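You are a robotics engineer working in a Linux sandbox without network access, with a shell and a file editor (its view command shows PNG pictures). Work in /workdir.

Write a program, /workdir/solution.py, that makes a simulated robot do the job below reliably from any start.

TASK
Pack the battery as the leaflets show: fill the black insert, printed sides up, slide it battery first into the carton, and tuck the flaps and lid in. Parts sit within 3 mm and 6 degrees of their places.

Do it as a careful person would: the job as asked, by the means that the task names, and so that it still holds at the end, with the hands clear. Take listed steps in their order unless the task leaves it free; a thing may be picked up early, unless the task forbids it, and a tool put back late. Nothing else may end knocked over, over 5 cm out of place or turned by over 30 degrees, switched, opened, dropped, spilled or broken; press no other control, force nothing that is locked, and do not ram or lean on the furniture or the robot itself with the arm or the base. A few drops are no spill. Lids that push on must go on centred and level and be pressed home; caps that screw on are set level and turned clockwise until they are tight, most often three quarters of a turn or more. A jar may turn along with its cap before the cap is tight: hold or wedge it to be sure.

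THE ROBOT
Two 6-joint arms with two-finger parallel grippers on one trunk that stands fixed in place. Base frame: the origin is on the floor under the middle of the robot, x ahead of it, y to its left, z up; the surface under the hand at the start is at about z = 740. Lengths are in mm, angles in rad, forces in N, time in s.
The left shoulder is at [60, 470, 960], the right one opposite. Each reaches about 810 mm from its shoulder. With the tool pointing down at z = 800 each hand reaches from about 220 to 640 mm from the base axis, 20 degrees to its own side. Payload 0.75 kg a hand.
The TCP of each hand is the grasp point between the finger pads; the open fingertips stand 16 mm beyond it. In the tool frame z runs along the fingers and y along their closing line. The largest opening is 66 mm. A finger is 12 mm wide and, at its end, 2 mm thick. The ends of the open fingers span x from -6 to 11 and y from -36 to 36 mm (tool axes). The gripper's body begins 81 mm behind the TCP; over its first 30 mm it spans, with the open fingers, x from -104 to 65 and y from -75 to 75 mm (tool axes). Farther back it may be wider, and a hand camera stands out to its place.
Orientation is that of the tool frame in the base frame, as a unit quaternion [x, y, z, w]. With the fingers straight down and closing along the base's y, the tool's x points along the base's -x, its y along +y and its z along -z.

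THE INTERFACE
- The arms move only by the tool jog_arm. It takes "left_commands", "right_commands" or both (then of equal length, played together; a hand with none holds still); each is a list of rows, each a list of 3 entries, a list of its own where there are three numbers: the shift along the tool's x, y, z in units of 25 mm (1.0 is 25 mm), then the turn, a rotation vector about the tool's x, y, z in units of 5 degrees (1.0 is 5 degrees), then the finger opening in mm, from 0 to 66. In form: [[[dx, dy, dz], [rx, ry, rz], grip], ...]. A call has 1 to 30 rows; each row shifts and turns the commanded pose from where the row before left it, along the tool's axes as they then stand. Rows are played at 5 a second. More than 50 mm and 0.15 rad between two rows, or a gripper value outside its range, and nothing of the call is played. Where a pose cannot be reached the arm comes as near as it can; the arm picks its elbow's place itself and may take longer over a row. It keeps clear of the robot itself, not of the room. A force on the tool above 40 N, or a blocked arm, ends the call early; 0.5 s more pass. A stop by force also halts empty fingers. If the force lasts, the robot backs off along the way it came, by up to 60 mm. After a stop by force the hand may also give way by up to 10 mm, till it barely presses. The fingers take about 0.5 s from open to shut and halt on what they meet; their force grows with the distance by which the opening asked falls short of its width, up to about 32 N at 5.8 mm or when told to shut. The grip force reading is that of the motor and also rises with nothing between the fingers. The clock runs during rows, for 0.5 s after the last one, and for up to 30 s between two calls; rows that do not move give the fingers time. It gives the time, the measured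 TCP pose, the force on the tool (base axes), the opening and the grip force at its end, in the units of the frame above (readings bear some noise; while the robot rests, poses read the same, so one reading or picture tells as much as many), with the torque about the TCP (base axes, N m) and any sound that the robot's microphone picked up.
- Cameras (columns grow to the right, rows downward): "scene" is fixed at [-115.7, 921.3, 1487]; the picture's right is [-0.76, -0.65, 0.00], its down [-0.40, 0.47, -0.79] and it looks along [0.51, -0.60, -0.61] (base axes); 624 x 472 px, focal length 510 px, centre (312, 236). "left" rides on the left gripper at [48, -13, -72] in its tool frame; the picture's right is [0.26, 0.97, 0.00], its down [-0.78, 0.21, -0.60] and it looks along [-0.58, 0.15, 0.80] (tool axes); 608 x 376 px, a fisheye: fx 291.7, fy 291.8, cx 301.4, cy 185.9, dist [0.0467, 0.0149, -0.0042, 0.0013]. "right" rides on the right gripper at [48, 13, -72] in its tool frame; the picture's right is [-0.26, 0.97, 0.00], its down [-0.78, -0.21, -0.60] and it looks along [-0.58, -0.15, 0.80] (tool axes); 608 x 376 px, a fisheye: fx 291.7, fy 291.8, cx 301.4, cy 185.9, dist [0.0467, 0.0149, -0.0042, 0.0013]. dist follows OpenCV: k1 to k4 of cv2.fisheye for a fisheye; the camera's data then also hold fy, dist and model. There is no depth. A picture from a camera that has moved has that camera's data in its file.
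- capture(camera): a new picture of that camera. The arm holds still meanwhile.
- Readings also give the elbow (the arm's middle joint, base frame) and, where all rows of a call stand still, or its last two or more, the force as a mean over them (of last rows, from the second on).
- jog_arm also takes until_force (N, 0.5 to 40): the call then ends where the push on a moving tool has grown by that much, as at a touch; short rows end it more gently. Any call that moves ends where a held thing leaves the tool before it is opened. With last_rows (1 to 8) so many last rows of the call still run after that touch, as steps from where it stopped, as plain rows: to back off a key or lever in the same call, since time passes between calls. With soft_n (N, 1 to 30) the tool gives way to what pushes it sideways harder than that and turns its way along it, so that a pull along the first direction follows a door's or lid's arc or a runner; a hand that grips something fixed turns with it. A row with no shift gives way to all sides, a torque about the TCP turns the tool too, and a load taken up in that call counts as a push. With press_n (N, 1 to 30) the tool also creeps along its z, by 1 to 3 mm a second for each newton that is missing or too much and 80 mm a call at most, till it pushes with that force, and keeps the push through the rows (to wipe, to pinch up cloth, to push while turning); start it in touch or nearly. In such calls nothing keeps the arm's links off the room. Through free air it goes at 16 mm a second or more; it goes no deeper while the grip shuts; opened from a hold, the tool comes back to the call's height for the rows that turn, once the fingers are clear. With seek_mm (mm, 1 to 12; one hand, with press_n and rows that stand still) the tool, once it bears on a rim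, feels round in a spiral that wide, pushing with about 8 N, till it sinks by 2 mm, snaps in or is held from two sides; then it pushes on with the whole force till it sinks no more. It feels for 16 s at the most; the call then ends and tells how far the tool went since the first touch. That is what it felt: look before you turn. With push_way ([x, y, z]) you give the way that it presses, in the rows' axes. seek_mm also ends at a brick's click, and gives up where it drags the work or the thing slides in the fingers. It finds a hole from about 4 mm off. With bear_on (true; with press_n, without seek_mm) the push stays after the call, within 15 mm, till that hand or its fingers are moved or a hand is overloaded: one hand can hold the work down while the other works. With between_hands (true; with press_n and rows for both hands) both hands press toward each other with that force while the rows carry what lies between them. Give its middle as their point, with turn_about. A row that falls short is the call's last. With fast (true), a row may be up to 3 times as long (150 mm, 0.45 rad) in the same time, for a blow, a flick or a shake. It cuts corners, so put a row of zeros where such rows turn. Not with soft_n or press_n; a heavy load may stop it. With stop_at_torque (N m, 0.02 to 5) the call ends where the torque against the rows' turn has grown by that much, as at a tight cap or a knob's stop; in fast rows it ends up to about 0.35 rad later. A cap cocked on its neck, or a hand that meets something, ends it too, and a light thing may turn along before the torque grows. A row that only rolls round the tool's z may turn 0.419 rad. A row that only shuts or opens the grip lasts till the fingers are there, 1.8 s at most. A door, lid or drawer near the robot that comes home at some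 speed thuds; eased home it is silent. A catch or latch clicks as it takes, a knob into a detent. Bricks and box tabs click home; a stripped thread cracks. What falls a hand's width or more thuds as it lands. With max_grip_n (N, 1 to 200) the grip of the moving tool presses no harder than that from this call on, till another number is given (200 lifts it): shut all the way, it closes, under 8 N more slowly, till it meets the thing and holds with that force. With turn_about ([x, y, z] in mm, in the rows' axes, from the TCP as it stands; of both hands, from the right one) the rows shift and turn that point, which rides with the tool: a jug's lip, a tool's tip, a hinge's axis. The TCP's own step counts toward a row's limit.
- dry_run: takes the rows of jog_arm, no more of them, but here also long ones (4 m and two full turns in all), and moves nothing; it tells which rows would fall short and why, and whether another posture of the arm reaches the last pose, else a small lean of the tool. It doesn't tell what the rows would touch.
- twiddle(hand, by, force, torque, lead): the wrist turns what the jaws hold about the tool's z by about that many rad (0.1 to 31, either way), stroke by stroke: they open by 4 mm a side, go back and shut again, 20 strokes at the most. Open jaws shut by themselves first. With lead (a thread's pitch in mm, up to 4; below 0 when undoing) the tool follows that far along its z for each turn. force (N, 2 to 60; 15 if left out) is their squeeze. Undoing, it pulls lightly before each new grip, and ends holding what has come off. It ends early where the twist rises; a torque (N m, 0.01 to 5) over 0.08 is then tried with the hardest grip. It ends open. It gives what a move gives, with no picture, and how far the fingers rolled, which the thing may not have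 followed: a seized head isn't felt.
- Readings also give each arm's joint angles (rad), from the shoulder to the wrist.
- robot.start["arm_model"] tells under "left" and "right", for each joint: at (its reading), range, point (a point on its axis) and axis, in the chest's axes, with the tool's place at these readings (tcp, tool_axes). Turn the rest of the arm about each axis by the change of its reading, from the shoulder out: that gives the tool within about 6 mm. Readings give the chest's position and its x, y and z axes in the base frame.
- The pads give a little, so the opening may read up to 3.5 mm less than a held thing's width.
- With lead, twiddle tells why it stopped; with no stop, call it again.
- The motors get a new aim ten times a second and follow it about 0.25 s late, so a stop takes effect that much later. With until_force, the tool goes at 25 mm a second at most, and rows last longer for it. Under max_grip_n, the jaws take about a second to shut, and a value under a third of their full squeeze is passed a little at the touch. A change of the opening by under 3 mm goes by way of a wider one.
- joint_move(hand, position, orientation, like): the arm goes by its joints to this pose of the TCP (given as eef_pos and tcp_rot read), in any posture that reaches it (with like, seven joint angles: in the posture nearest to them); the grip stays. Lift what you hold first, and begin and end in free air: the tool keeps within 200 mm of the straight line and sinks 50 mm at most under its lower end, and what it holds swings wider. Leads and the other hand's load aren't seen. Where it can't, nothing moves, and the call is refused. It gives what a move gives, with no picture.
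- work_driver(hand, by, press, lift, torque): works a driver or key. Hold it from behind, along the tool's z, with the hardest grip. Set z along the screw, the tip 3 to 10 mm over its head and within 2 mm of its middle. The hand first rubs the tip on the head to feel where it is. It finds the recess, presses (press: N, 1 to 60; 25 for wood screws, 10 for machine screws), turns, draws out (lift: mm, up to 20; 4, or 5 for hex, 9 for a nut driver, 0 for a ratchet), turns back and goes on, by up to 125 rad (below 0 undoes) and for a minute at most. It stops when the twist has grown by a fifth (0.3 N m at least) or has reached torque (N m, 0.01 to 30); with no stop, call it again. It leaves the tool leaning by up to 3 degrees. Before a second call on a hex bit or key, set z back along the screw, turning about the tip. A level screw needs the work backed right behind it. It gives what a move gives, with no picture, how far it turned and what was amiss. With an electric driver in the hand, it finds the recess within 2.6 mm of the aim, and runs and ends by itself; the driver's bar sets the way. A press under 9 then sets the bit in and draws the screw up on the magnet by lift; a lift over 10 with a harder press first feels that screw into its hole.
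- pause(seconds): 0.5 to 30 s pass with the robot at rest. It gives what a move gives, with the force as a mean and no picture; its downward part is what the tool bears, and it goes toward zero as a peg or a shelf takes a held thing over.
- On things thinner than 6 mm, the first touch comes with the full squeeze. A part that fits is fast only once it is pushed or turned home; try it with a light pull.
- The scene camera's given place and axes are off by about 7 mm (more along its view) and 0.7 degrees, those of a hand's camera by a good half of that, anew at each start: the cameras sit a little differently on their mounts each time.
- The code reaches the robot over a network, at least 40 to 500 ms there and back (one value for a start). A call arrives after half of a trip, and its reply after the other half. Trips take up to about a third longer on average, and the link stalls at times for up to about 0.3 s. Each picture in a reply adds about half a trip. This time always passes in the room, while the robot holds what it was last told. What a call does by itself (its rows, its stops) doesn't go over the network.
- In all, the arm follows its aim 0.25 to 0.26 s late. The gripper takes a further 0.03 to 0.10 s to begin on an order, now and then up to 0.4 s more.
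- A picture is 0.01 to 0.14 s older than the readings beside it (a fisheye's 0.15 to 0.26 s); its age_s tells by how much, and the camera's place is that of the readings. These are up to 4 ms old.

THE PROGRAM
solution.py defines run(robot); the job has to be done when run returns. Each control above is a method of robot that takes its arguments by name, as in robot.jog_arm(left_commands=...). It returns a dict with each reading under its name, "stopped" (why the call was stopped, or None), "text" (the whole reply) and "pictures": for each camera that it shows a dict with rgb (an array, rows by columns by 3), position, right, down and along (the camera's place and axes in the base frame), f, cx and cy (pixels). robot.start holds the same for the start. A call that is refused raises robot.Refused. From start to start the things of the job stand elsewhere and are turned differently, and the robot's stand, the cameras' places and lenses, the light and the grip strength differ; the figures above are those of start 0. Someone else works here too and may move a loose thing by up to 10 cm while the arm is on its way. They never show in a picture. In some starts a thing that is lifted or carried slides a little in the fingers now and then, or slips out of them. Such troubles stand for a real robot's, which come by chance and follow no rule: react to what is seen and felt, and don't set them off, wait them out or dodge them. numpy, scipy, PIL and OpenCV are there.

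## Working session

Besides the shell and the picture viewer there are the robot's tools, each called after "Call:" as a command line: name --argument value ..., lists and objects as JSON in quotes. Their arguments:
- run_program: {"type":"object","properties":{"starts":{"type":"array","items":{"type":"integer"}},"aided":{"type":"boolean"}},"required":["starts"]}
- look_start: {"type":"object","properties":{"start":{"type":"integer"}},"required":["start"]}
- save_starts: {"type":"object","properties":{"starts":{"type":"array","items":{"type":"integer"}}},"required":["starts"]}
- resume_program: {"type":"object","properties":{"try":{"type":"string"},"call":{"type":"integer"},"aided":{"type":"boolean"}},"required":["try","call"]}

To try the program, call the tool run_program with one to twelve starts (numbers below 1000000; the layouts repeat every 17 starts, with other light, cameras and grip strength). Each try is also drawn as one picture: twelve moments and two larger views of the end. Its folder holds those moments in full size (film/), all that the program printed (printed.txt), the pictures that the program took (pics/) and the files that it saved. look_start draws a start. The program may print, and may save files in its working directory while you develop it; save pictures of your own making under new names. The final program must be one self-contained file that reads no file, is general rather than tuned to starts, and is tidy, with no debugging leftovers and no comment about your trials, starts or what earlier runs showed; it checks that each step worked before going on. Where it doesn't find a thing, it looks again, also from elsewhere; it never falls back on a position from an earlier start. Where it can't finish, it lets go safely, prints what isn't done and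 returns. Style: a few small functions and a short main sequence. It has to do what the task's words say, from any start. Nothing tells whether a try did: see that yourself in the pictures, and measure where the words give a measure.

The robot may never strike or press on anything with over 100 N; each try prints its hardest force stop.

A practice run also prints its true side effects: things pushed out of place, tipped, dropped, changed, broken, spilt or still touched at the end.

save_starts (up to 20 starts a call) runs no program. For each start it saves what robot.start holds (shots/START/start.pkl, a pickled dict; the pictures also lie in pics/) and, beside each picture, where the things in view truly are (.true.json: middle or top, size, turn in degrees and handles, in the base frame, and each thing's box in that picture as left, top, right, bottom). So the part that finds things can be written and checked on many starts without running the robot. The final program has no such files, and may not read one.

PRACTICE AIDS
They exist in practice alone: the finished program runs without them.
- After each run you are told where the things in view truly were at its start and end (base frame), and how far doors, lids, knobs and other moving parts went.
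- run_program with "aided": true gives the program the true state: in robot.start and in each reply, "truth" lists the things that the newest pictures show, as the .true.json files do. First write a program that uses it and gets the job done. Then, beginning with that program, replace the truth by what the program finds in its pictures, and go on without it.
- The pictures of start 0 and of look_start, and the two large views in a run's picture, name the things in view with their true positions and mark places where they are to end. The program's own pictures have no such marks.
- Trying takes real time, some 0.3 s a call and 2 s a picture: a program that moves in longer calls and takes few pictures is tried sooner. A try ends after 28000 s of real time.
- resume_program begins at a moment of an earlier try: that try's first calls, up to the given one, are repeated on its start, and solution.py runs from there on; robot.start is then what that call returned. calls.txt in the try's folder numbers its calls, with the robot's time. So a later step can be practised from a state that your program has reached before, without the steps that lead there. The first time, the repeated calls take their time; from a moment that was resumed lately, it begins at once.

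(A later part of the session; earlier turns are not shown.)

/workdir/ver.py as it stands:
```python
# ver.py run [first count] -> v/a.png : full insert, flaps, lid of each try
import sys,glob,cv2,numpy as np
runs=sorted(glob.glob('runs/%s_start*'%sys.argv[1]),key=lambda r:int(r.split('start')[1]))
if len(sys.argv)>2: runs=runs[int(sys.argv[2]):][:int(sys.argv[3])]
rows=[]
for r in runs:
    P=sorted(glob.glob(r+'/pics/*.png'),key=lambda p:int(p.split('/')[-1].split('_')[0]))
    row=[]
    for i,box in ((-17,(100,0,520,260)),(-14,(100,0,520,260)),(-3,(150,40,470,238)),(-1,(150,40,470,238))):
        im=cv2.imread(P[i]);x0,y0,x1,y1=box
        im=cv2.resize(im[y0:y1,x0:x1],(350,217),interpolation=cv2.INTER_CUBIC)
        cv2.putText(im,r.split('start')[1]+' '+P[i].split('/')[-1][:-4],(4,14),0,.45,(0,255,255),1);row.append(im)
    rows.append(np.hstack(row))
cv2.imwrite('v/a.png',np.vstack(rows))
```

Call:
run_program --starts '[98,99,100,101,102,103,104,105,106,107]' --aided false

```text
start 98: the program ran to its end; ended at 717 s after 275 calls; force stops 0; side effects: none; picture: runs/119_start98/film.png
truly, at the start (base frame, mm): pocket insert middle [227.0, 86.0, 747.0], turned -74.0 degrees; replacement battery middle [412.0, 129.0, 762.0], turned -99.0 degrees; warranty booklet middle [383.0, -59.0, 761.0], turned -99.0 degrees; adhesive strip pack middle [367.0, 34.0, 761.0], turned -99.0 degrees; adhesive strip pack middle [427.0, 25.0, 761.0], turned -99.0 degrees; open battery carton middle [320.0, 440.0, 780.0], turned 180.0 degrees; dust flap middle [376.0, 332.0, 781.0], turned to 105.0 degrees (shut 0.0, open 150.0); tuck tongue middle [320.0, 316.0, 768.0], turned to 80.0 degrees (shut -20.0, open 90.0); carton lid middle [320.0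, 331.0, 769.0], turned to 100.0 degrees (shut 0.0, open 175.0); dust flap middle [264.0, 332.0, 781.0], turned to 105.0 degrees (shut 0.0, open 150.0); parts rest middle [399.0, 40.0, 750.0], turned -99.0 degrees; leaflet middle [649.0, 14.0, 873.0], turned -92.0 degrees; white cell nest middle [475.0, -338.0, 746.0], turned -90.0 degrees; blue cell nest middle [475.0, -423.0, 746.0], turned -90.0 degrees; leaflet middle [653.0, 476.0, 873.0], turned -88.0 degrees
truly, at the end (base frame, mm): pocket insert middle [186.0, 28.0, 747.0], turned -73.0 degrees; replacement battery middle [411.0, 106.0, 762.0], turned -98.0 degrees; warranty booklet middle [383.0, -82.0, 761.0], turned -98.0 degrees; adhesive strip pack middle [367.0, 119.0, 747.0], turned -100.0 degrees; adhesive strip pack middle [446.0, -13.0, 747.0], turned -98.0 degrees; open battery carton middle [320.0, 440.0, 780.0], turned 180.0 degrees; parts rest middle [397.0, 14.0, 750.0], turned -98.0 degrees; tuck tongue middle [320.0, 316.0, 768.0], turned to 80.0 degrees (shut -20.0, open 90.0); dust flap middle [376.0, 332.0, 781.0], turned to 105.0 degrees (shut 0.0, open 150.0); carton lid middle [320.0, 331.0, 769.0], turned to 100.0 degrees (shut 0.0, open 175.0); leaflet middle [649.0, 14.0, 873.0], turned -92.0 degrees; blue cell nest middle [475.0, -423.0, 746.0], turned -90.0 degrees; yellow cell nest middle [475.0, -508.0, 746.0], turned -90.0 degrees; white cell nest middle [475.0, -338.0, 746.0], turned -90.0 degrees; short sample battery middle [625.0, -425.0, 762.0], turned 0.0 degrees; long sample battery middle [625.0, -503.0, 762.0], turned 0.0 degrees
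truly, parts that move: dust flap turns from 0 (shut) to 150 (open) degrees: 105 at the start, 105 to 105 on the way, 105 at the end; tuck tongue turns from -20 (shut) to 90 (open) degrees: 80 at the start, 80 to 80 on the way, 80 at the end; carton lid turns from 0 (shut) to 175 (open) degrees: 100 at the start, 100 to 100 on the way, 100 at the end; dust flap turns from 0 (shut) to 150 (open) degrees: 105 at the start, 105 to 105 on the way, 105 at the end; dust flap turns from 0 (shut) to 150 (open) degrees: 105 at the start, 105 to 105 on the way, 105 at the end
Trying again: the arm was stopped: stopped in row 5 (left hand): the held thing left the tool; the commanded pose is now the measured one
Trying again: the insert is not where it was
Trying again: the strip pack had to be nudged
Trying again: the strip pack had to be nudged
Trying again: the strip pack had to be nudged
Trying again: the strip pack had to be nudged
Trying again: the strip pack had to be nudged
Trying again: the strip pack had to be nudged
Trying again: the strip pack had to be nudged
Trying again: the strip pack had to be nudged
Trying again: the strip pack had to be nudged
Trying again: the strip pack had to be nudged
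Trying again: the strip pack had to be nudged
Trying again: the strip pack had to be nudged
Trying again: the strip pack had to be nudged
Trying again: the strip pack had to be nudged
Trying again: the strip pack had to be nudged
Trying again: the strip pack had to be nudged
Trying again: the strip pack had to be nudged
Not done: load carton (the strip pack had to be nudged)

start 99: the program ran to its end; ended at 568 s after 301 calls; force stops 0; side effects: none; picture: runs/119_start99/film.png
truly, at the start (base frame, mm): pocket insert middle [332.0, 37.0, 747.0], turned 90.0 degrees; replacement battery middle [459.0, 208.0, 762.0], turned -88.0 degrees; warranty booklet middle [467.0, 19.0, 761.0], turned -88.0 degrees; adhesive strip pack middle [433.0, 107.0, 761.0], turned -88.0 degrees; adhesive strip pack middle [493.0, 110.0, 761.0], turned -88.0 degrees; open battery carton middle [320.0, 440.0, 780.0], turned 180.0 degrees; dust flap middle [376.0, 332.0, 781.0], turned to 105.0 degrees (shut 0.0, open 150.0); tuck tongue middle [320.0, 316.0, 768.0], turned to 80.0 degrees (shut -20.0, open 90.0); carton lid middle [320.0, 331.0, 769.0], turned to 100.0 degrees (shut 0.0, open 175.0); dust flap middle [264.0, 332.0, 781.0], turned to 105.0 degrees (shut 0.0, open 150.0); parts rest middle [463.0, 118.0, 750.0], turned -88.0 degrees; white cell nest middle [475.0, -338.0, 746.0], turned -90.0 degrees; leaflet middle [666.0, 482.0, 873.0], turned -97.0 degrees; leaflet middle [676.0, 15.0, 873.0], turned -85.0 degrees; blue cell nest middle [475.0, -423.0, 746.0], turned -90.0 degrees; slim sample battery middle [625.0, -347.0, 762.0], turned 0.0 degrees
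truly, at the end (base frame, mm): open battery carton middle [320.0, 440.0, 780.0], turned 180.0 degrees; tuck tongue middle [320.0, 344.0, 788.0], turned to -7.0 degrees (shut -20.0, open 90.0); carton lid middle [320.0, 338.0, 780.0], turned to 11.0 degrees (shut 0.0, open 175.0); blue cell nest middle [475.0, -423.0, 746.0], turned -90.0 degrees; yellow cell nest middle [475.0, -508.0, 746.0], turned -90.0 degrees; white cell nest middle [475.0, -338.0, 746.0], turned -90.0 degrees; short sample battery middle [625.0, -425.0, 762.0], turned 0.0 degrees; leaflet middle [666.0, 482.0, 873.0], turned -97.0 degrees; long sample battery middle [625.0, -503.0, 762.0], turned 0.0 degrees; slim sample battery middle [625.0, -347.0, 762.0], turned 0.0 degrees; cell rest middle [625.0, -425.0, 750.0], turned -90.0 degrees; parts rest middle [463.0, 118.0, 750.0], turned -88.0 degrees
truly, parts that move: dust flap turns from 0 (shut) to 150 (open) degrees: 105 at the start, 5.5 to 105 on the way, 5.5 at the end; tuck tongue turns from -20 (shut) to 90 (open) degrees: 80 at the start, -25 to 80.1 on the way, -7 at the end; carton lid turns from 0 (shut) to 175 (open) degrees: 100 at the start, -0 to 100.2 on the way, 11 at the end; dust flap turns from 0 (shut) to 150 (open) degrees: 105 at the start, -0 to 105 on the way, 5.5 at the end; dust flap turns from 0 (shut) to 150 (open) degrees: 105 at the start, 1.7 to 105 on the way, 1.7 at the end; dust flap turns from 0 (shut) to 150 (open) degrees: 105 at the start, 105 to 105 on the way, 105 at the end; dust flap turns from 0 (shut) to 150 (open) degrees: 105 at the start, -0 to 105 on the way, 43.8 at the end; dust flap turns from 0 (shut) to 150 (open) degrees: 105 at the start, 105 to 105 on the way, 105 at the end
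Trying again: the arm was stopped: stopped in row 15 (left hand): the held thing left the tool; the commanded pose is now the measured one
The battery is packed.

start 100: the program ran to its end; ended at 627 s after 284 calls; force stops 0; side effects: none; picture: runs/119_start100/film.png
truly, at the start (base frame, mm): pocket insert middle [353.0, 66.0, 747.0], turned 75.0 degrees; replacement battery middle [530.0, 178.0, 762.0], turned -85.0 degrees; warranty booklet middle [547.0, -11.0, 761.0], turned -85.0 degrees; adhesive strip pack middle [509.0, 76.0, 761.0], turned -85.0 degrees; adhesive strip pack middle [569.0, 81.0, 761.0], turned -85.0 degrees; open battery carton middle [420.0, 490.0, 780.0], turned 180.0 degrees; tuck tongue middle [420.0, 366.0, 768.0], turned to 80.0 degrees (shut -20.0, open 90.0); dust flap middle [476.0, 382.0, 781.0], turned to 105.0 degrees (shut 0.0, open 150.0); dust flap middle [364.0, 382.0, 781.0], turned to 105.0 degrees (shut 0.0, open 150.0); carton lid middle [420.0, 381.0, 769.0], turned to 100.0 degrees (shut 0.0, open 175.0); parts rest middle [538.0, 88.0, 750.0], turned -85.0 degrees; leaflet middle [689.0, 530.0, 873.0], turned -87.0 degrees; leaflet middle [729.0, 72.0, 873.0], turned -88.0 degrees; white cell nest middle [575.0, -288.0, 746.0], turned -90.0 degrees; blue cell nest middle [575.0, -373.0, 746.0], turned -90.0 degrees
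truly, at the end (base frame, mm): open battery carton middle [420.0, 490.0, 780.0], turned 180.0 degrees; tuck tongue middle [420.0, 394.0, 788.0], turned to -7.4 degrees (shut -20.0, open 90.0); carton lid middle [420.0, 388.0, 780.0], turned to 11.6 degrees (shut 0.0, open 175.0); yellow cell nest middle [575.0, -458.0, 746.0], turned -90.0 degrees; blue cell nest middle [575.0, -373.0, 746.0], turned -90.0 degrees; white cell nest middle [575.0, -288.0, 746.0], turned -90.0 degrees; leaflet middle [689.0, 530.0, 873.0], turned -87.0 degrees
truly, parts that move: tuck tongue turns from -20 (shut) to 90 (open) degrees: 80 at the start, -25 to 80.1 on the way, -7.4 at the end; dust flap turns from 0 (shut) to 150 (open) degrees: 105 at the start, 1.7 to 105 on the way, 5.7 at the end; dust flap turns from 0 (shut) to 150 (open) degrees: 105 at the start, -0 to 105 on the way, 42.3 at the end; carton lid turns from 0 (shut) to 175 (open) degrees: 100 at the start, -0 to 100.2 on the way, 11.6 at the end; dust flap turns from 0 (shut) to 150 (open) degrees: 105 at the start, 105 to 105 on the way, 105 at the end; dust flap turns from 0 (shut) to 150 (open) degrees: 105 at the start, -0 to 105 on the way, 43.3 at the end; dust flap turns from 0 (shut) to 150 (open) degrees: 43.6 at the start, 43.6 to 43.6 on the way, 43.6 at the end; dust flap turns from 0 (shut) to 150 (open) degrees: 43.5 at the start, 43.5 to 43.5 on the way, 43.5 at the end
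The battery is packed.

start 101: the program ran to its end; ended at 544 s after 250 calls; force stops 0; side effects: none; picture: runs/119_start101/film.png
truly, at the start (base frame, mm): pocket insert middle [281.0, 132.0, 747.0], turned -71.0 degrees; replacement battery middle [488.0, 283.0, 762.0], turned -85.0 degrees; warranty booklet middle [506.0, 94.0, 761.0], turned -85.0 degrees; adhesive strip pack middle [468.0, 181.0, 761.0], turned -85.0 degrees; adhesive strip pack middle [528.0, 186.0, 761.0], turned -85.0 degrees; open battery carton middle [370.0, 540.0, 780.0], turned 180.0 degrees; dust flap middle [426.0, 432.0, 781.0], turned to 105.0 degrees (shut 0.0, open 150.0); tuck tongue middle [370.0, 416.0, 768.0], turned to 80.0 degrees (shut -20.0, open 90.0); dust flap middle [314.0, 432.0, 781.0], turned to 105.0 degrees (shut 0.0, open 150.0); carton lid middle [370.0, 431.0, 769.0], turned to 100.0 degrees (shut 0.0, open 175.0); parts rest middle [497.0, 194.0, 750.0], turned -85.0 degrees; leaflet middle [699.0, 118.0, 873.0], turned -85.0 degrees; leaflet middle [645.0, 576.0, 873.0], turned -87.0 degrees; white cell nest middle [525.0, -238.0, 746.0], turned -90.0 degrees
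truly, at the end (base frame, mm): open battery carton middle [370.0, 540.0, 780.0], turned 180.0 degrees; tuck tongue middle [369.0, 443.0, 788.0], turned to -7.4 degrees (shut -20.0, open 90.0); carton lid middle [369.0, 438.0, 780.0], turned to 11.5 degrees (shut 0.0, open 175.0); yellow cell nest middle [525.0, -408.0, 746.0], turned -90.0 degrees; blue cell nest middle [525.0, -323.0, 746.0], turned -90.0 degrees; white cell nest middle [525.0, -238.0, 746.0], turned -90.0 degrees; leaflet middle [645.0, 576.0, 873.0], turned -87.0 degrees; parts rest middle [497.0, 194.0, 750.0], turned -85.0 degrees; long sample battery middle [675.0, -403.0, 762.0], turned 0.0 degrees; short sample battery middle [675.0, -325.0, 762.0], turned 0.0 degrees; cell rest middle [675.0, -325.0, 750.0], turned -90.0 degrees
truly, parts that move: dust flap turns from 0 (shut) to 150 (open) degrees: 105 at the start, 1.7 to 105 on the way, 1.7 at the end; tuck tongue turns from -20 (shut) to 90 (open) degrees: 80 at the start, -25 to 80.1 on the way, -7.4 at the end; dust flap turns from 0 (shut) to 150 (open) degrees: 105 at the start, -0 to 105 on the way, 1.7 at the end; carton lid turns from 0 (shut) to 175 (open) degrees: 100 at the start, -0 to 100.3 on the way, 11.5 at the end; dust flap turns from 0 (shut) to 150 (open) degrees: 105 at the start, 105 to 105 on the way, 105 at the end; dust flap turns from 0 (shut) to 150 (open) degrees: 105 at the start, -0 to 105 on the way, 5.7 at the end; dust flap turns from 0 (shut) to 150 (open) degrees: 105 at the start, 5.7 to 105 on the way, 5.7 at the end
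The battery is packed.

start 102: the program ran to its end; ended at 553 s after 254 calls; force stops 0; side effects: none; picture: runs/119_start102/film.png
truly, at the start (base frame, mm): pocket insert middle [276.0, 124.0, 747.0], turned 93.0 degrees; replacement battery middle [418.0, 294.0, 762.0], turned -81.0 degrees; warranty booklet middle [446.0, 106.0, 761.0], turned -81.0 degrees; adhesive strip pack middle [403.0, 191.0, 761.0], turned -81.0 degrees; adhesive strip pack middle [462.0, 200.0, 761.0], turned -81.0 degrees; open battery carton middle [370.0, 490.0, 780.0], turned 180.0 degrees; dust flap middle [313.0, 383.0, 781.0], turned to 105.0 degrees (shut 0.0, open 150.0); dust flap middle [425.0, 382.0, 781.0], turned to 105.0 degrees (shut 0.0, open 150.0); tuck tongue middle [369.0, 366.0, 768.0], turned to 80.0 degrees (shut -20.0, open 90.0); carton lid middle [369.0, 381.0, 769.0], turned to 100.0 degrees (shut 0.0, open 175.0); parts rest middle [431.0, 205.0, 750.0], turned -81.0 degrees; leaflet middle [670.0, 57.0, 873.0], turned -90.0 degrees
truly, at the end (base frame, mm): open battery carton middle [370.0, 490.0, 780.0], turned 180.0 degrees; tuck tongue middle [370.0, 394.0, 788.0], turned to -7.2 degrees (shut -20.0, open 90.0); carton lid middle [370.0, 388.0, 780.0], turned to 11.3 degrees (shut 0.0, open 175.0); yellow cell nest middle [525.0, -458.0, 746.0], turned -90.0 degrees; blue cell nest middle [525.0, -373.0, 746.0], turned -90.0 degrees; white cell nest middle [525.0, -288.0, 746.0], turned -90.0 degrees; parts rest middle [431.0, 205.0, 750.0], turned -81.0 degrees; long sample battery middle [675.0, -453.0, 762.0], turned 0.0 degrees; short sample battery middle [675.0, -375.0, 762.0], turned 0.0 degrees;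 cell rest middle [675.0, -375.0, 750.0], turned -90.0 degrees; slim sample battery middle [675.0, -297.0, 762.0], turned 0.0 degrees; leaflet middle [723.0, 527.0, 873.0], turned -95.0 degrees
truly, parts that move: dust flap turns from 0 (shut) to 150 (open) degrees: 105 at the start, 1.7 to 105 on the way, 5.6 at the end; dust flap turns from 0 (shut) to 150 (open) degrees: 105 at the start, 105 to 105 on the way, 105 at the end; tuck tongue turns from -20 (shut) to 90 (open) degrees: 80 at the start, -25 to 80.1 on the way, -7.2 at the end; carton lid turns from 0 (shut) to 175 (open) degrees: 100 at the start, -0 to 100.2 on the way, 11.3 at the end; dust flap turns from 0 (shut) to 150 (open) degrees: 105 at the start, 105 to 105 on the way, 105 at the end; dust flap turns from 0 (shut) to 150 (open) degrees: 105 at the start, 105 to 105 on the way, 105 at the end; dust flap turns from 0 (shut) to 150 (open) degrees: 105 at the start, 1.7 to 105 on the way, 5.6 at the end; dust flap turns from 0 (shut) to 150 (open) degrees: 105 at the start, 105 to 105 on the way, 105 at the end
The battery is packed.

start 103: the program ran to its end; ended at 561 s after 262 calls; force stops 0; side effects: none; picture: runs/119_start103/film.png
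truly, at the start (base frame, mm): pocket insert middle [335.0, 31.0, 747.0], turned -99.0 degrees; replacement battery middle [479.0, 58.0, 762.0], turned -88.0 degrees; warranty booklet middle [487.0, -132.0, 761.0], turned -88.0 degrees; adhesive strip pack middle [453.0, -43.0, 761.0], turned -88.0 degrees; adhesive strip pack middle [513.0, -41.0, 761.0], turned -88.0 degrees; open battery carton middle [370.0, 340.0, 780.0], turned 180.0 degrees; tuck tongue middle [370.0, 216.0, 768.0], turned to 80.0 degrees (shut -20.0, open 90.0); carton lid middle [370.0, 231.0, 769.0], turned to 100.0 degrees (shut 0.0, open 175.0); dust flap middle [426.0, 232.0, 781.0], turned to 105.0 degrees (shut 0.0, open 150.0); parts rest middle [483.0, -32.0, 750.0], turned -88.0 degrees
truly, at the end (base frame, mm): open battery carton middle [369.0, 340.0, 780.0], turned 180.0 degrees; tuck tongue middle [369.0, 244.0, 788.0], turned to -7.1 degrees (shut -20.0, open 90.0); carton lid middle [369.0, 238.0, 780.0], turned to 11.2 degrees (shut 0.0, open 175.0); white cell nest middle [525.0, -438.0, 746.0], turned -90.0 degrees; blue cell nest middle [525.0, -523.0, 746.0], turned -90.0 degrees; yellow cell nest middle [525.0, -608.0, 746.0], turned -90.0 degrees; slim sample battery middle [675.0, -447.0, 762.0], turned 0.0 degrees; short sample battery middle [675.0, -525.0, 762.0], turned 0.0 degrees; cell rest middle [675.0, -525.0, 750.0], turned -90.0 degrees; leaflet middle [736.0, 385.0, 873.0], turned -91.0 degrees; long sample battery middle [675.0, -603.0, 762.0], turned 0.0 degrees; folded red t-shirt middle [420.0, 798.0, 769.0], turned -89.0 degrees
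truly, parts that move: tuck tongue turns from -20 (shut) to 90 (open) degrees: 80 at the start, -25 to 80 on the way, -7.1 at the end; carton lid turns from 0 (shut) to 175 (open) degrees: 100 at the start, -0 to 100.2 on the way, 11.2 at the end; dust flap turns from 0 (shut) to 150 (open) degrees: 105 at the start, 105 to 105 on the way, 105 at the end; dust flap turns from 0 (shut) to 150 (open) degrees: 105 at the start, 105 to 105 on the way, 105 at the end; dust flap turns from 0 (shut) to 150 (open) degrees: 105 at the start, -0 to 105 on the way, 5.6 at the end; dust flap turns from 0 (shut) to 150 (open) degrees: 105 at the start, 105 to 105 on the way, 105 at the end; dust flap turns from 0 (shut) to 150 (open) degrees: 105 at the start, 105 to 105 on the way, 105 at the end; dust flap turns from 0 (shut) to 150 (open) degrees: 105 at the start, -0 to 105 on the way, 5.6 at the end
The battery is packed.

start 104: the program ran to its end; ended at 662 s after 283 calls; force stops 0; side effects: none; picture: runs/119_start104/film.png
truly, at the start (base frame, mm): pocket insert middle [345.0, -54.0, 747.0], turned 83.0 degrees; replacement battery middle [489.0, 77.0, 762.0], turned -93.0 degrees; warranty booklet middle [480.0, -113.0, 761.0], turned -93.0 degrees; adhesive strip pack middle [454.0, -22.0, 761.0], turned -93.0 degrees; adhesive strip pack middle [514.0, -25.0, 761.0], turned -93.0 degrees; open battery carton middle [370.0, 440.0, 780.0], turned 180.0 degrees; white cell nest middle [525.0, -338.0, 746.0], turned -90.0 degrees; blue cell nest middle [525.0, -423.0, 746.0], turned -90.0 degrees; yellow cell nest middle [525.0, -508.0, 746.0], turned -90.0 degrees; slim sample battery middle [675.0, -347.0, 762.0], turned 0.0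 degrees; parts rest middle [485.0, -13.0, 750.0], turned -93.0 degrees; tuck tongue middle [370.0, 316.0, 768.0], turned to 80.0 degrees (shut -20.0, open 90.0); carton lid middle [370.0, 331.0, 769.0], turned to 100.0 degrees (shut 0.0, open 175.0); dust flap middle [426.0, 332.0, 781.0], turned to 105.0 degrees (shut 0.0, open 150.0); short sample battery middle [675.0, -425.0, 762.0], turned 0.0 degrees; cell rest middle [675.0, -425.0, 750.0], turned -90.0 degrees
truly, at the end (base frame, mm): open battery carton middle [370.0, 440.0, 780.0], turned 180.0 degrees; tuck tongue middle [370.0, 344.0, 788.0], turned to -7.4 degrees (shut -20.0, open 90.0); carton lid middle [370.0, 338.0, 780.0], turned to 11.6 degrees (shut 0.0, open 175.0); blue cell nest middle [525.0, -423.0, 746.0], turned -90.0 degrees; leaflet middle [603.0, 482.0, 873.0], turned -97.0 degrees; yellow cell nest middle [525.0, -508.0, 746.0], turned -90.0 degrees; white cell nest middle [525.0, -338.0, 746.0], turned -90.0 degrees; short sample battery middle [675.0, -425.0, 762.0], turned 0.0 degrees; long sample battery middle [675.0, -503.0, 762.0], turned 0.0 degrees; slim sample battery middle [675.0, -347.0, 762.0], turned 0.0 degrees; cell rest middle [675.0, -425.0, 750.0], turned -90.0 degrees
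truly, parts that move: tuck tongue turns from -20 (shut) to 90 (open) degrees: 80 at the start, -25 to 80 on the way, -7.4 at the end; carton lid turns from 0 (shut) to 175 (open) degrees: 100 at the start, -0 to 100.2 on the way, 11.6 at the end; dust flap turns from 0 (shut) to 150 (open) degrees: 105 at the start, 5.7 to 105 on the way, 5.7 at the end; dust flap turns from 0 (shut) to 150 (open) degrees: 105 at the start, 1.7 to 105 on the way, 5.7 at the end; dust flap turns from 0 (shut) to 150 (open) degrees: 105 at the start, 1.7 to 105 on the way, 5.7 at the end; dust flap turns from 0 (shut) to 150 (open) degrees: 105 at the start, -0 to 105 on the way, 43.2 at the end; dust flap turns from 0 (shut) to 150 (open) degrees: 105 at the start, 105 to 105 on the way, 105 at the end; dust flap turns from 0 (shut) to 150 (open) degrees: 105 at the start, 105 to 105 on the way, 105 at the end
The battery is packed.

start 105: the program ran to its end; ended at 557 s after 249 calls; force stops 0; side effects: none; picture: runs/119_start105/film.png
truly, at the start (base frame, mm): pocket insert middle [255.0, 59.0, 747.0], turned -95.0 degrees; replacement battery middle [392.0, 47.0, 762.0], turned -79.0 degrees; warranty booklet middle [430.0, -139.0, 761.0], turned -79.0 degrees; adhesive strip pack middle [383.0, -57.0, 761.0], turned -79.0 degrees; adhesive strip pack middle [441.0, -45.0, 761.0], turned -79.0 degrees; open battery carton middle [320.0, 340.0, 780.0], turned 180.0 degrees; dust flap middle [376.0, 232.0, 781.0], turned to 105.0 degrees (shut 0.0, open 150.0); tuck tongue middle [320.0, 216.0, 768.0], turned to 80.0 degrees (shut -20.0, open 90.0); dust flap middle [264.0, 232.0, 781.0], turned to 105.0 degrees (shut 0.0, open 150.0); carton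 lid middle [320.0, 231.0, 769.0], turned to 100.0 degrees (shut 0.0, open 175.0); parts rest middle [410.0, -41.0, 750.0], turned -79.0 degrees
truly, at the end (base frame, mm): open battery carton middle [320.0, 340.0, 780.0], turned 180.0 degrees; tuck tongue middle [320.0, 244.0, 788.0], turned to -7.0 degrees (shut -20.0, open 90.0); white cell nest middle [475.0, -438.0, 746.0], turned -90.0 degrees; carton lid middle [320.0, 238.0, 780.0], turned to 11.1 degrees (shut 0.0, open 175.0); blue cell nest middle [475.0, -523.0, 746.0], turned -90.0 degrees; yellow cell nest middle [475.0, -608.0, 746.0], turned -90.0 degrees; leaflet middle [655.0, 375.0, 873.0], turned -82.0 degrees; slim sample battery middle [625.0, -447.0, 762.0], turned 0.0 degrees; short sample battery middle [625.0, -525.0, 762.0], turned 0.0 degrees; cell rest middle [625.0, -525.0, 750.0], turned -90.0 degrees; long sample battery middle [625.0, -603.0, 762.0], turned 0.0 degrees; folded red t-shirt middle [370.0, 798.0, 769.0], turned -89.0 degrees; folded grey t-shirt middle [366.0, 788.0, 749.0], turned -91.0 degrees
truly, parts that move: dust flap turns from 0 (shut) to 150 (open) degrees: 105 at the start, 43.7 to 105 on the way, 43.7 at the end; tuck tongue turns from -20 (shut) to 90 (open) degrees: 80 at the start, -25 to 80.1 on the way, -7 at the end; dust flap turns from 0 (shut) to 150 (open) degrees: 105 at the start, -0 to 105 on the way, 5.5 at the end; carton lid turns from 0 (shut) to 175 (open) degrees: 100 at the start, -0 to 100.8 on the way, 11.1 at the end; dust flap turns from 0 (shut) to 150 (open) degrees: 105 at the start, 5.5 to 105 on the way, 5.5 at the end; dust flap turns from 0 (shut) to 150 (open) degrees: 105 at the start, 105 to 105 on the way, 105 at the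 end; dust flap turns from 0 (shut) to 150 (open) degrees: 105 at the start, 105 to 105 on the way, 105 at the end; dust flap turns from 0 (shut) to 150 (open) degrees: 105 at the start, 105 to 105 on the way, 105 at the end
The battery is packed.

start 106: the program ran to its end; ended at 458 s after 252 calls; force stops 0; side effects: none; picture: runs/119_start106/film.png
truly, at the start (base frame, mm): pocket insert middle [242.0, 241.0, 747.0], turned -99.0 degrees; replacement battery middle [450.0, 200.0, 762.0], turned -91.0 degrees; warranty booklet middle [447.0, 10.0, 761.0], turned -91.0 degrees; adhesive strip pack middle [419.0, 101.0, 761.0], turned -91.0 degrees; adhesive strip pack middle [479.0, 100.0, 761.0], turned -91.0 degrees; open battery carton middle [320.0, 490.0, 780.0], turned 180.0 degrees; dust flap middle [376.0, 382.0, 781.0], turned to 105.0 degrees (shut 0.0, open 150.0); carton lid middle [320.0, 381.0, 769.0], turned to 100.0 degrees (shut 0.0, open 175.0); dust flap middle [264.0, 382.0, 781.0], turned to 105.0 degrees (shut 0.0, open 150.0); tuck tongue middle [320.0, 366.0, 768.0], turned to 80.0 degrees (shut -20.0, open 90.0); yellow cell nest middle [475.0, -458.0, 746.0], turned -90.0 degrees; blue cell nest middle [475.0, -373.0, 746.0], turned -90.0 degrees; long sample battery middle [625.0, -453.0, 762.0], turned 0.0 degrees; leaflet middle [673.0, 528.0, 873.0], turned -101.0 degrees; white cell nest middle [475.0, -288.0, 746.0], turned -90.0 degrees; cell rest middle [625.0, -375.0, 750.0], turned -90.0 degrees
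truly, at the end (base frame, mm): open battery carton middle [321.0, 490.0, 780.0], turned 180.0 degrees; tuck tongue middle [321.0, 393.0, 788.0], turned to -7.5 degrees (shut -20.0, open 90.0); carton lid middle [321.0, 388.0, 780.0], turned to 11.7 degrees (shut 0.0, open 175.0); yellow cell nest middle [475.0, -458.0, 746.0], turned -90.0 degrees; blue cell nest middle [475.0, -373.0, 746.0], turned -90.0 degrees; white cell nest middle [475.0, -288.0, 746.0], turned -90.0 degrees; long sample battery middle [625.0, -453.0, 762.0], turned 0.0 degrees; short sample battery middle [625.0, -375.0, 762.0], turned 0.0 degrees; cell rest middle [625.0, -375.0, 750.0], turned -90.0 degrees; leaflet middle [673.0, 528.0, 873.0], turned -101.0 degrees; slim sample battery middle [625.0, -297.0, 762.0], turned 0.0 degrees; parts rest middle [449.0, 110.0, 750.0], turned -91.0 degrees
truly, parts that move: dust flap turns from 0 (shut) to 150 (open) degrees: 105 at the start, -0 to 105 on the way, 5.8 at the end; carton lid turns from 0 (shut) to 175 (open) degrees: 100 at the start, -0 to 100.2 on the way, 11.7 at the end; dust flap turns from 0 (shut) to 150 (open) degrees: 105 at the start, -0 to 105 on the way, 42.7 at the end; tuck tongue turns from -20 (shut) to 90 (open) degrees: 80 at the start, -25 to 80.1 on the way, -7.5 at the end; dust flap turns from 0 (shut) to 150 (open) degrees: 105 at the start, 105 to 105 on the way, 105 at the end; dust flap turns from 0 (shut) to 150 (open) degrees: 105 at the start, 105 to 105 on the way, 105 at the end; dust flap turns from 0 (shut) to 150 (open) degrees: 105 at the start, 105 to 105 on the way, 105 at the end; dust flap turns from 0 (shut) to 150 (open) degrees: 105 at the start, 43.1 to 105 on the way, 43.9 at the end
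The battery is packed.

start 107: the program ran to its end; ended at 493 s after 226 calls; force stops 0; side effects: none; picture: runs/119_start107/film.png
truly, at the start (base frame, mm): pocket insert middle [331.0, 127.0, 747.0], turned -102.0 degrees; replacement battery middle [490.0, 247.0, 762.0], turned -91.0 degrees; warranty booklet middle [486.0, 57.0, 761.0], turned -91.0 degrees; adhesive strip pack middle [458.0, 148.0, 761.0], turned -91.0 degrees; open battery carton middle [420.0, 440.0, 780.0], turned 180.0 degrees; dust flap middle [364.0, 332.0, 781.0], turned to 105.0 degrees (shut 0.0, open 150.0); carton lid middle [420.0, 331.0, 769.0], turned to 100.0 degrees (shut 0.0, open 175.0); tuck tongue middle [420.0, 316.0, 768.0], turned to 80.0 degrees (shut -20.0, open 90.0); dust flap middle [476.0, 332.0, 781.0], turned to 105.0 degrees (shut 0.0, open 150.0); parts rest middle [488.0, 157.0, 750.0], turned -91.0 degrees; leaflet middle [740.0, 30.0, 873.0], turned -88.0 degrees
truly, at the end (base frame, mm): open battery carton middle [420.0, 440.0, 780.0], turned 180.0 degrees; tuck tongue middle [420.0, 344.0, 788.0], turned to -7.3 degrees (shut -20.0, open 90.0); carton lid middle [420.0, 338.0, 780.0], turned to 11.4 degrees (shut 0.0, open 175.0); blue cell nest middle [575.0, -423.0, 746.0], turned -90.0 degrees; yellow cell nest middle [575.0, -508.0, 746.0], turned -90.0 degrees; white cell nest middle [575.0, -338.0, 746.0], turned -90.0 degrees; parts rest middle [488.0, 157.0, 750.0], turned -91.0 degrees; leaflet middle [728.0, 488.0, 873.0], turned -88.0 degrees
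truly, parts that move: dust flap turns from 0 (shut) to 150 (open) degrees: 105 at the start, -0 to 105 on the way, 5.7 at the end; carton lid turns from 0 (shut) to 175 (open) degrees: 100 at the start, -0 to 100.2 on the way, 11.4 at the end; tuck tongue turns from -20 (shut) to 90 (open) degrees: 80 at the start, -25 to 80.1 on the way, -7.3 at the end; dust flap turns from 0 (shut) to 150 (open) degrees: 105 at the start, 1.7 to 105 on the way, 5.7 at the end; dust flap turns from 0 (shut) to 150 (open) degrees: 105 at the start, 105 to 105 on the way, 105 at the end; dust flap turns from 0 (shut) to 150 (open) degrees: 105 at the start, -0 to 105 on the way, 36.5 at the end; dust flap turns from 0 (shut) to 150 (open) degrees: 105 at the start, 105 to 105 on the way, 105 at the end; dust flap turns from 0 (shut) to 150 (open) degrees: 105 at the start, 105 to 105 on the way, 105 at the end
The battery is packed.
```

```bash
cd /workdir && python3 ver.py 119 1 5 && cp v/a.png v/a1.png && python3 ver.py 119 6 4 && cp v/a.png v/a2.png && ls runs/119_start98/pics/*.png | sed 's/.*\///' | sort -n | tr '\n' ' '; echo; cut -c1-170 runs/119_start98/calls.txt | sed -n 1,110p
```

```text
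000_left.png 000_right.png 000_scene.png 003_left.png 006_left.png 008_left.png 009_left.png 012_left.png 013_left.png 016_left.png 017_left.png 018_left.png 019_left.png 023_left.png 024_left.png 028_left.png 031_left.png 058_left.png 063_left.png 065_left.png 070_left.png 074_left.png 082_left.png 087_left.png 091_left.png 099_left.png 103_left.png 106_left.png 113_left.png 117_left.png 120_left.png 127_left.png 131_left.png 134_left.png 141_left.png 145_left.png 148_left.png 154_left.png 159_left.png 161_left.png 168_left.png 172_left.png 176_left.png 183_left.png 187_left.png 191_left.png 198_left.png 202_left.png 204_left.png 211_left.png 215_left.png 219_left.png 225_left.png 230_left.png 232_left.png 239_left.png 243_left.png 245_left.png 252_left.png 256_left.png 258_left.png 265_left.png 269_left.png 271_left.png 278_left.png 282_left.png 284_left.png 291_left.png 295_left.png 297_left.png 303_left.png 308_left.png 310_left.png 316_left.png 
1 1.8 s joint_move
2 3.8 s joint_move
3 4.1 s capture
4 8.0 s jog_arm
5 8.2 s capture
6 12.0 s jog_arm
7 12.2 s capture
8 12.7 s capture
9 17.3 s jog_arm
10 17.5 s capture
11 19.3 s capture
12 23.9 s jog_arm
13 24.1 s capture
14 25.5 s capture
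15 27.9 s capture
16 30.5 s capture
17 35.9 s jog_arm
18 36.1 s capture
19 38.0 s capture
20 47.0 s jog_arm
21 50.9 s jog_arm
22 51.1 s capture
23 53.9 s jog_arm
24 54.1 s capture
25 55.8 s jog_arm
26 58.2 s jog_arm
27 59.7 s jog_arm
28 60.7 s jog_arm
29 61.7 s jog_arm
30 62.6 s jog_arm
31 63.6 s jog_arm
32 64.6 s jog_arm
33 65.8 s jog_arm
34 66.7 s jog_arm
35 67.7 s jog_arm
36 68.9 s jog_arm
37 69.9 s jog_arm
38 72.0 s jog_arm
39 74.6 s jog_arm
40 76.9 s jog_arm
41 78.2 s jog_arm
42 79.6 s jog_arm
43 81.4 s jog_arm
44 82.6 s joint_move
45 84.3 s jog_arm
46 84.6 s capture
47 95.8 s jog_arm
48 102.1 s jog_arm
49 102.4 s capture
50 105.3 s jog_arm
51 105.6 s capture
52 108.3 s jog_arm
53 109.6 s joint_move
54 111.0 s jog_arm
55 111.3 s capture
56 123.5 s jog_arm
57 129.0 s jog_arm
58 129.3 s capture
59 131.3 s jog_arm
60 134.0 s jog_arm
61 139.4 s jog_arm
62 142.1 s jog_arm
63 143.9 s jog_arm
64 144.2 s capture
65 146.1 s jog_arm
66 147.3 s joint_move
67 148.6 s jog_arm
68 149.0 s capture
69 163.9 s jog_arm
70 170.0 s jog_arm
71 170.2 s capture
72 172.2 s jog_arm
73 174.8 s jog_arm
74 180.4 s jog_arm
75 183.1 s jog_arm
76 185.7 s jog_arm
77 185.9 s capture
78 187.9 s jog_arm
79 189.0 s joint_move
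80 190.3 s jog_arm
81 190.7 s capture
82 199.8 s jog_arm
83 200.0 s capture
84 202.0 s jog_arm
85 204.8 s jog_arm
86 208.6 s jog_arm
87 211.3 s jog_arm
88 213.1 s jog_arm
89 213.3 s capture
90 215.2 s jog_arm
91 216.3 s joint_move
92 217.6 s jog_arm
93 217.9 s capture
94 228.0 s jog_arm
95 228.3 s capture
96 230.3 s jog_arm
97 233.3 s jog_arm
98 238.9 s jog_arm
99 241.6 s jog_arm
100 243.8 s jog_arm
101 244.1 s capture
102 245.9 s jog_arm
103 247.1 s joint_move
104 248.4 s jog_arm
105 248.7 s capture
106 259.9 s jog_arm
107 260.1 s capture
108 262.0 s jog_arm
109 264.8 s jog_arm
110 271.2 s jog_arm
```

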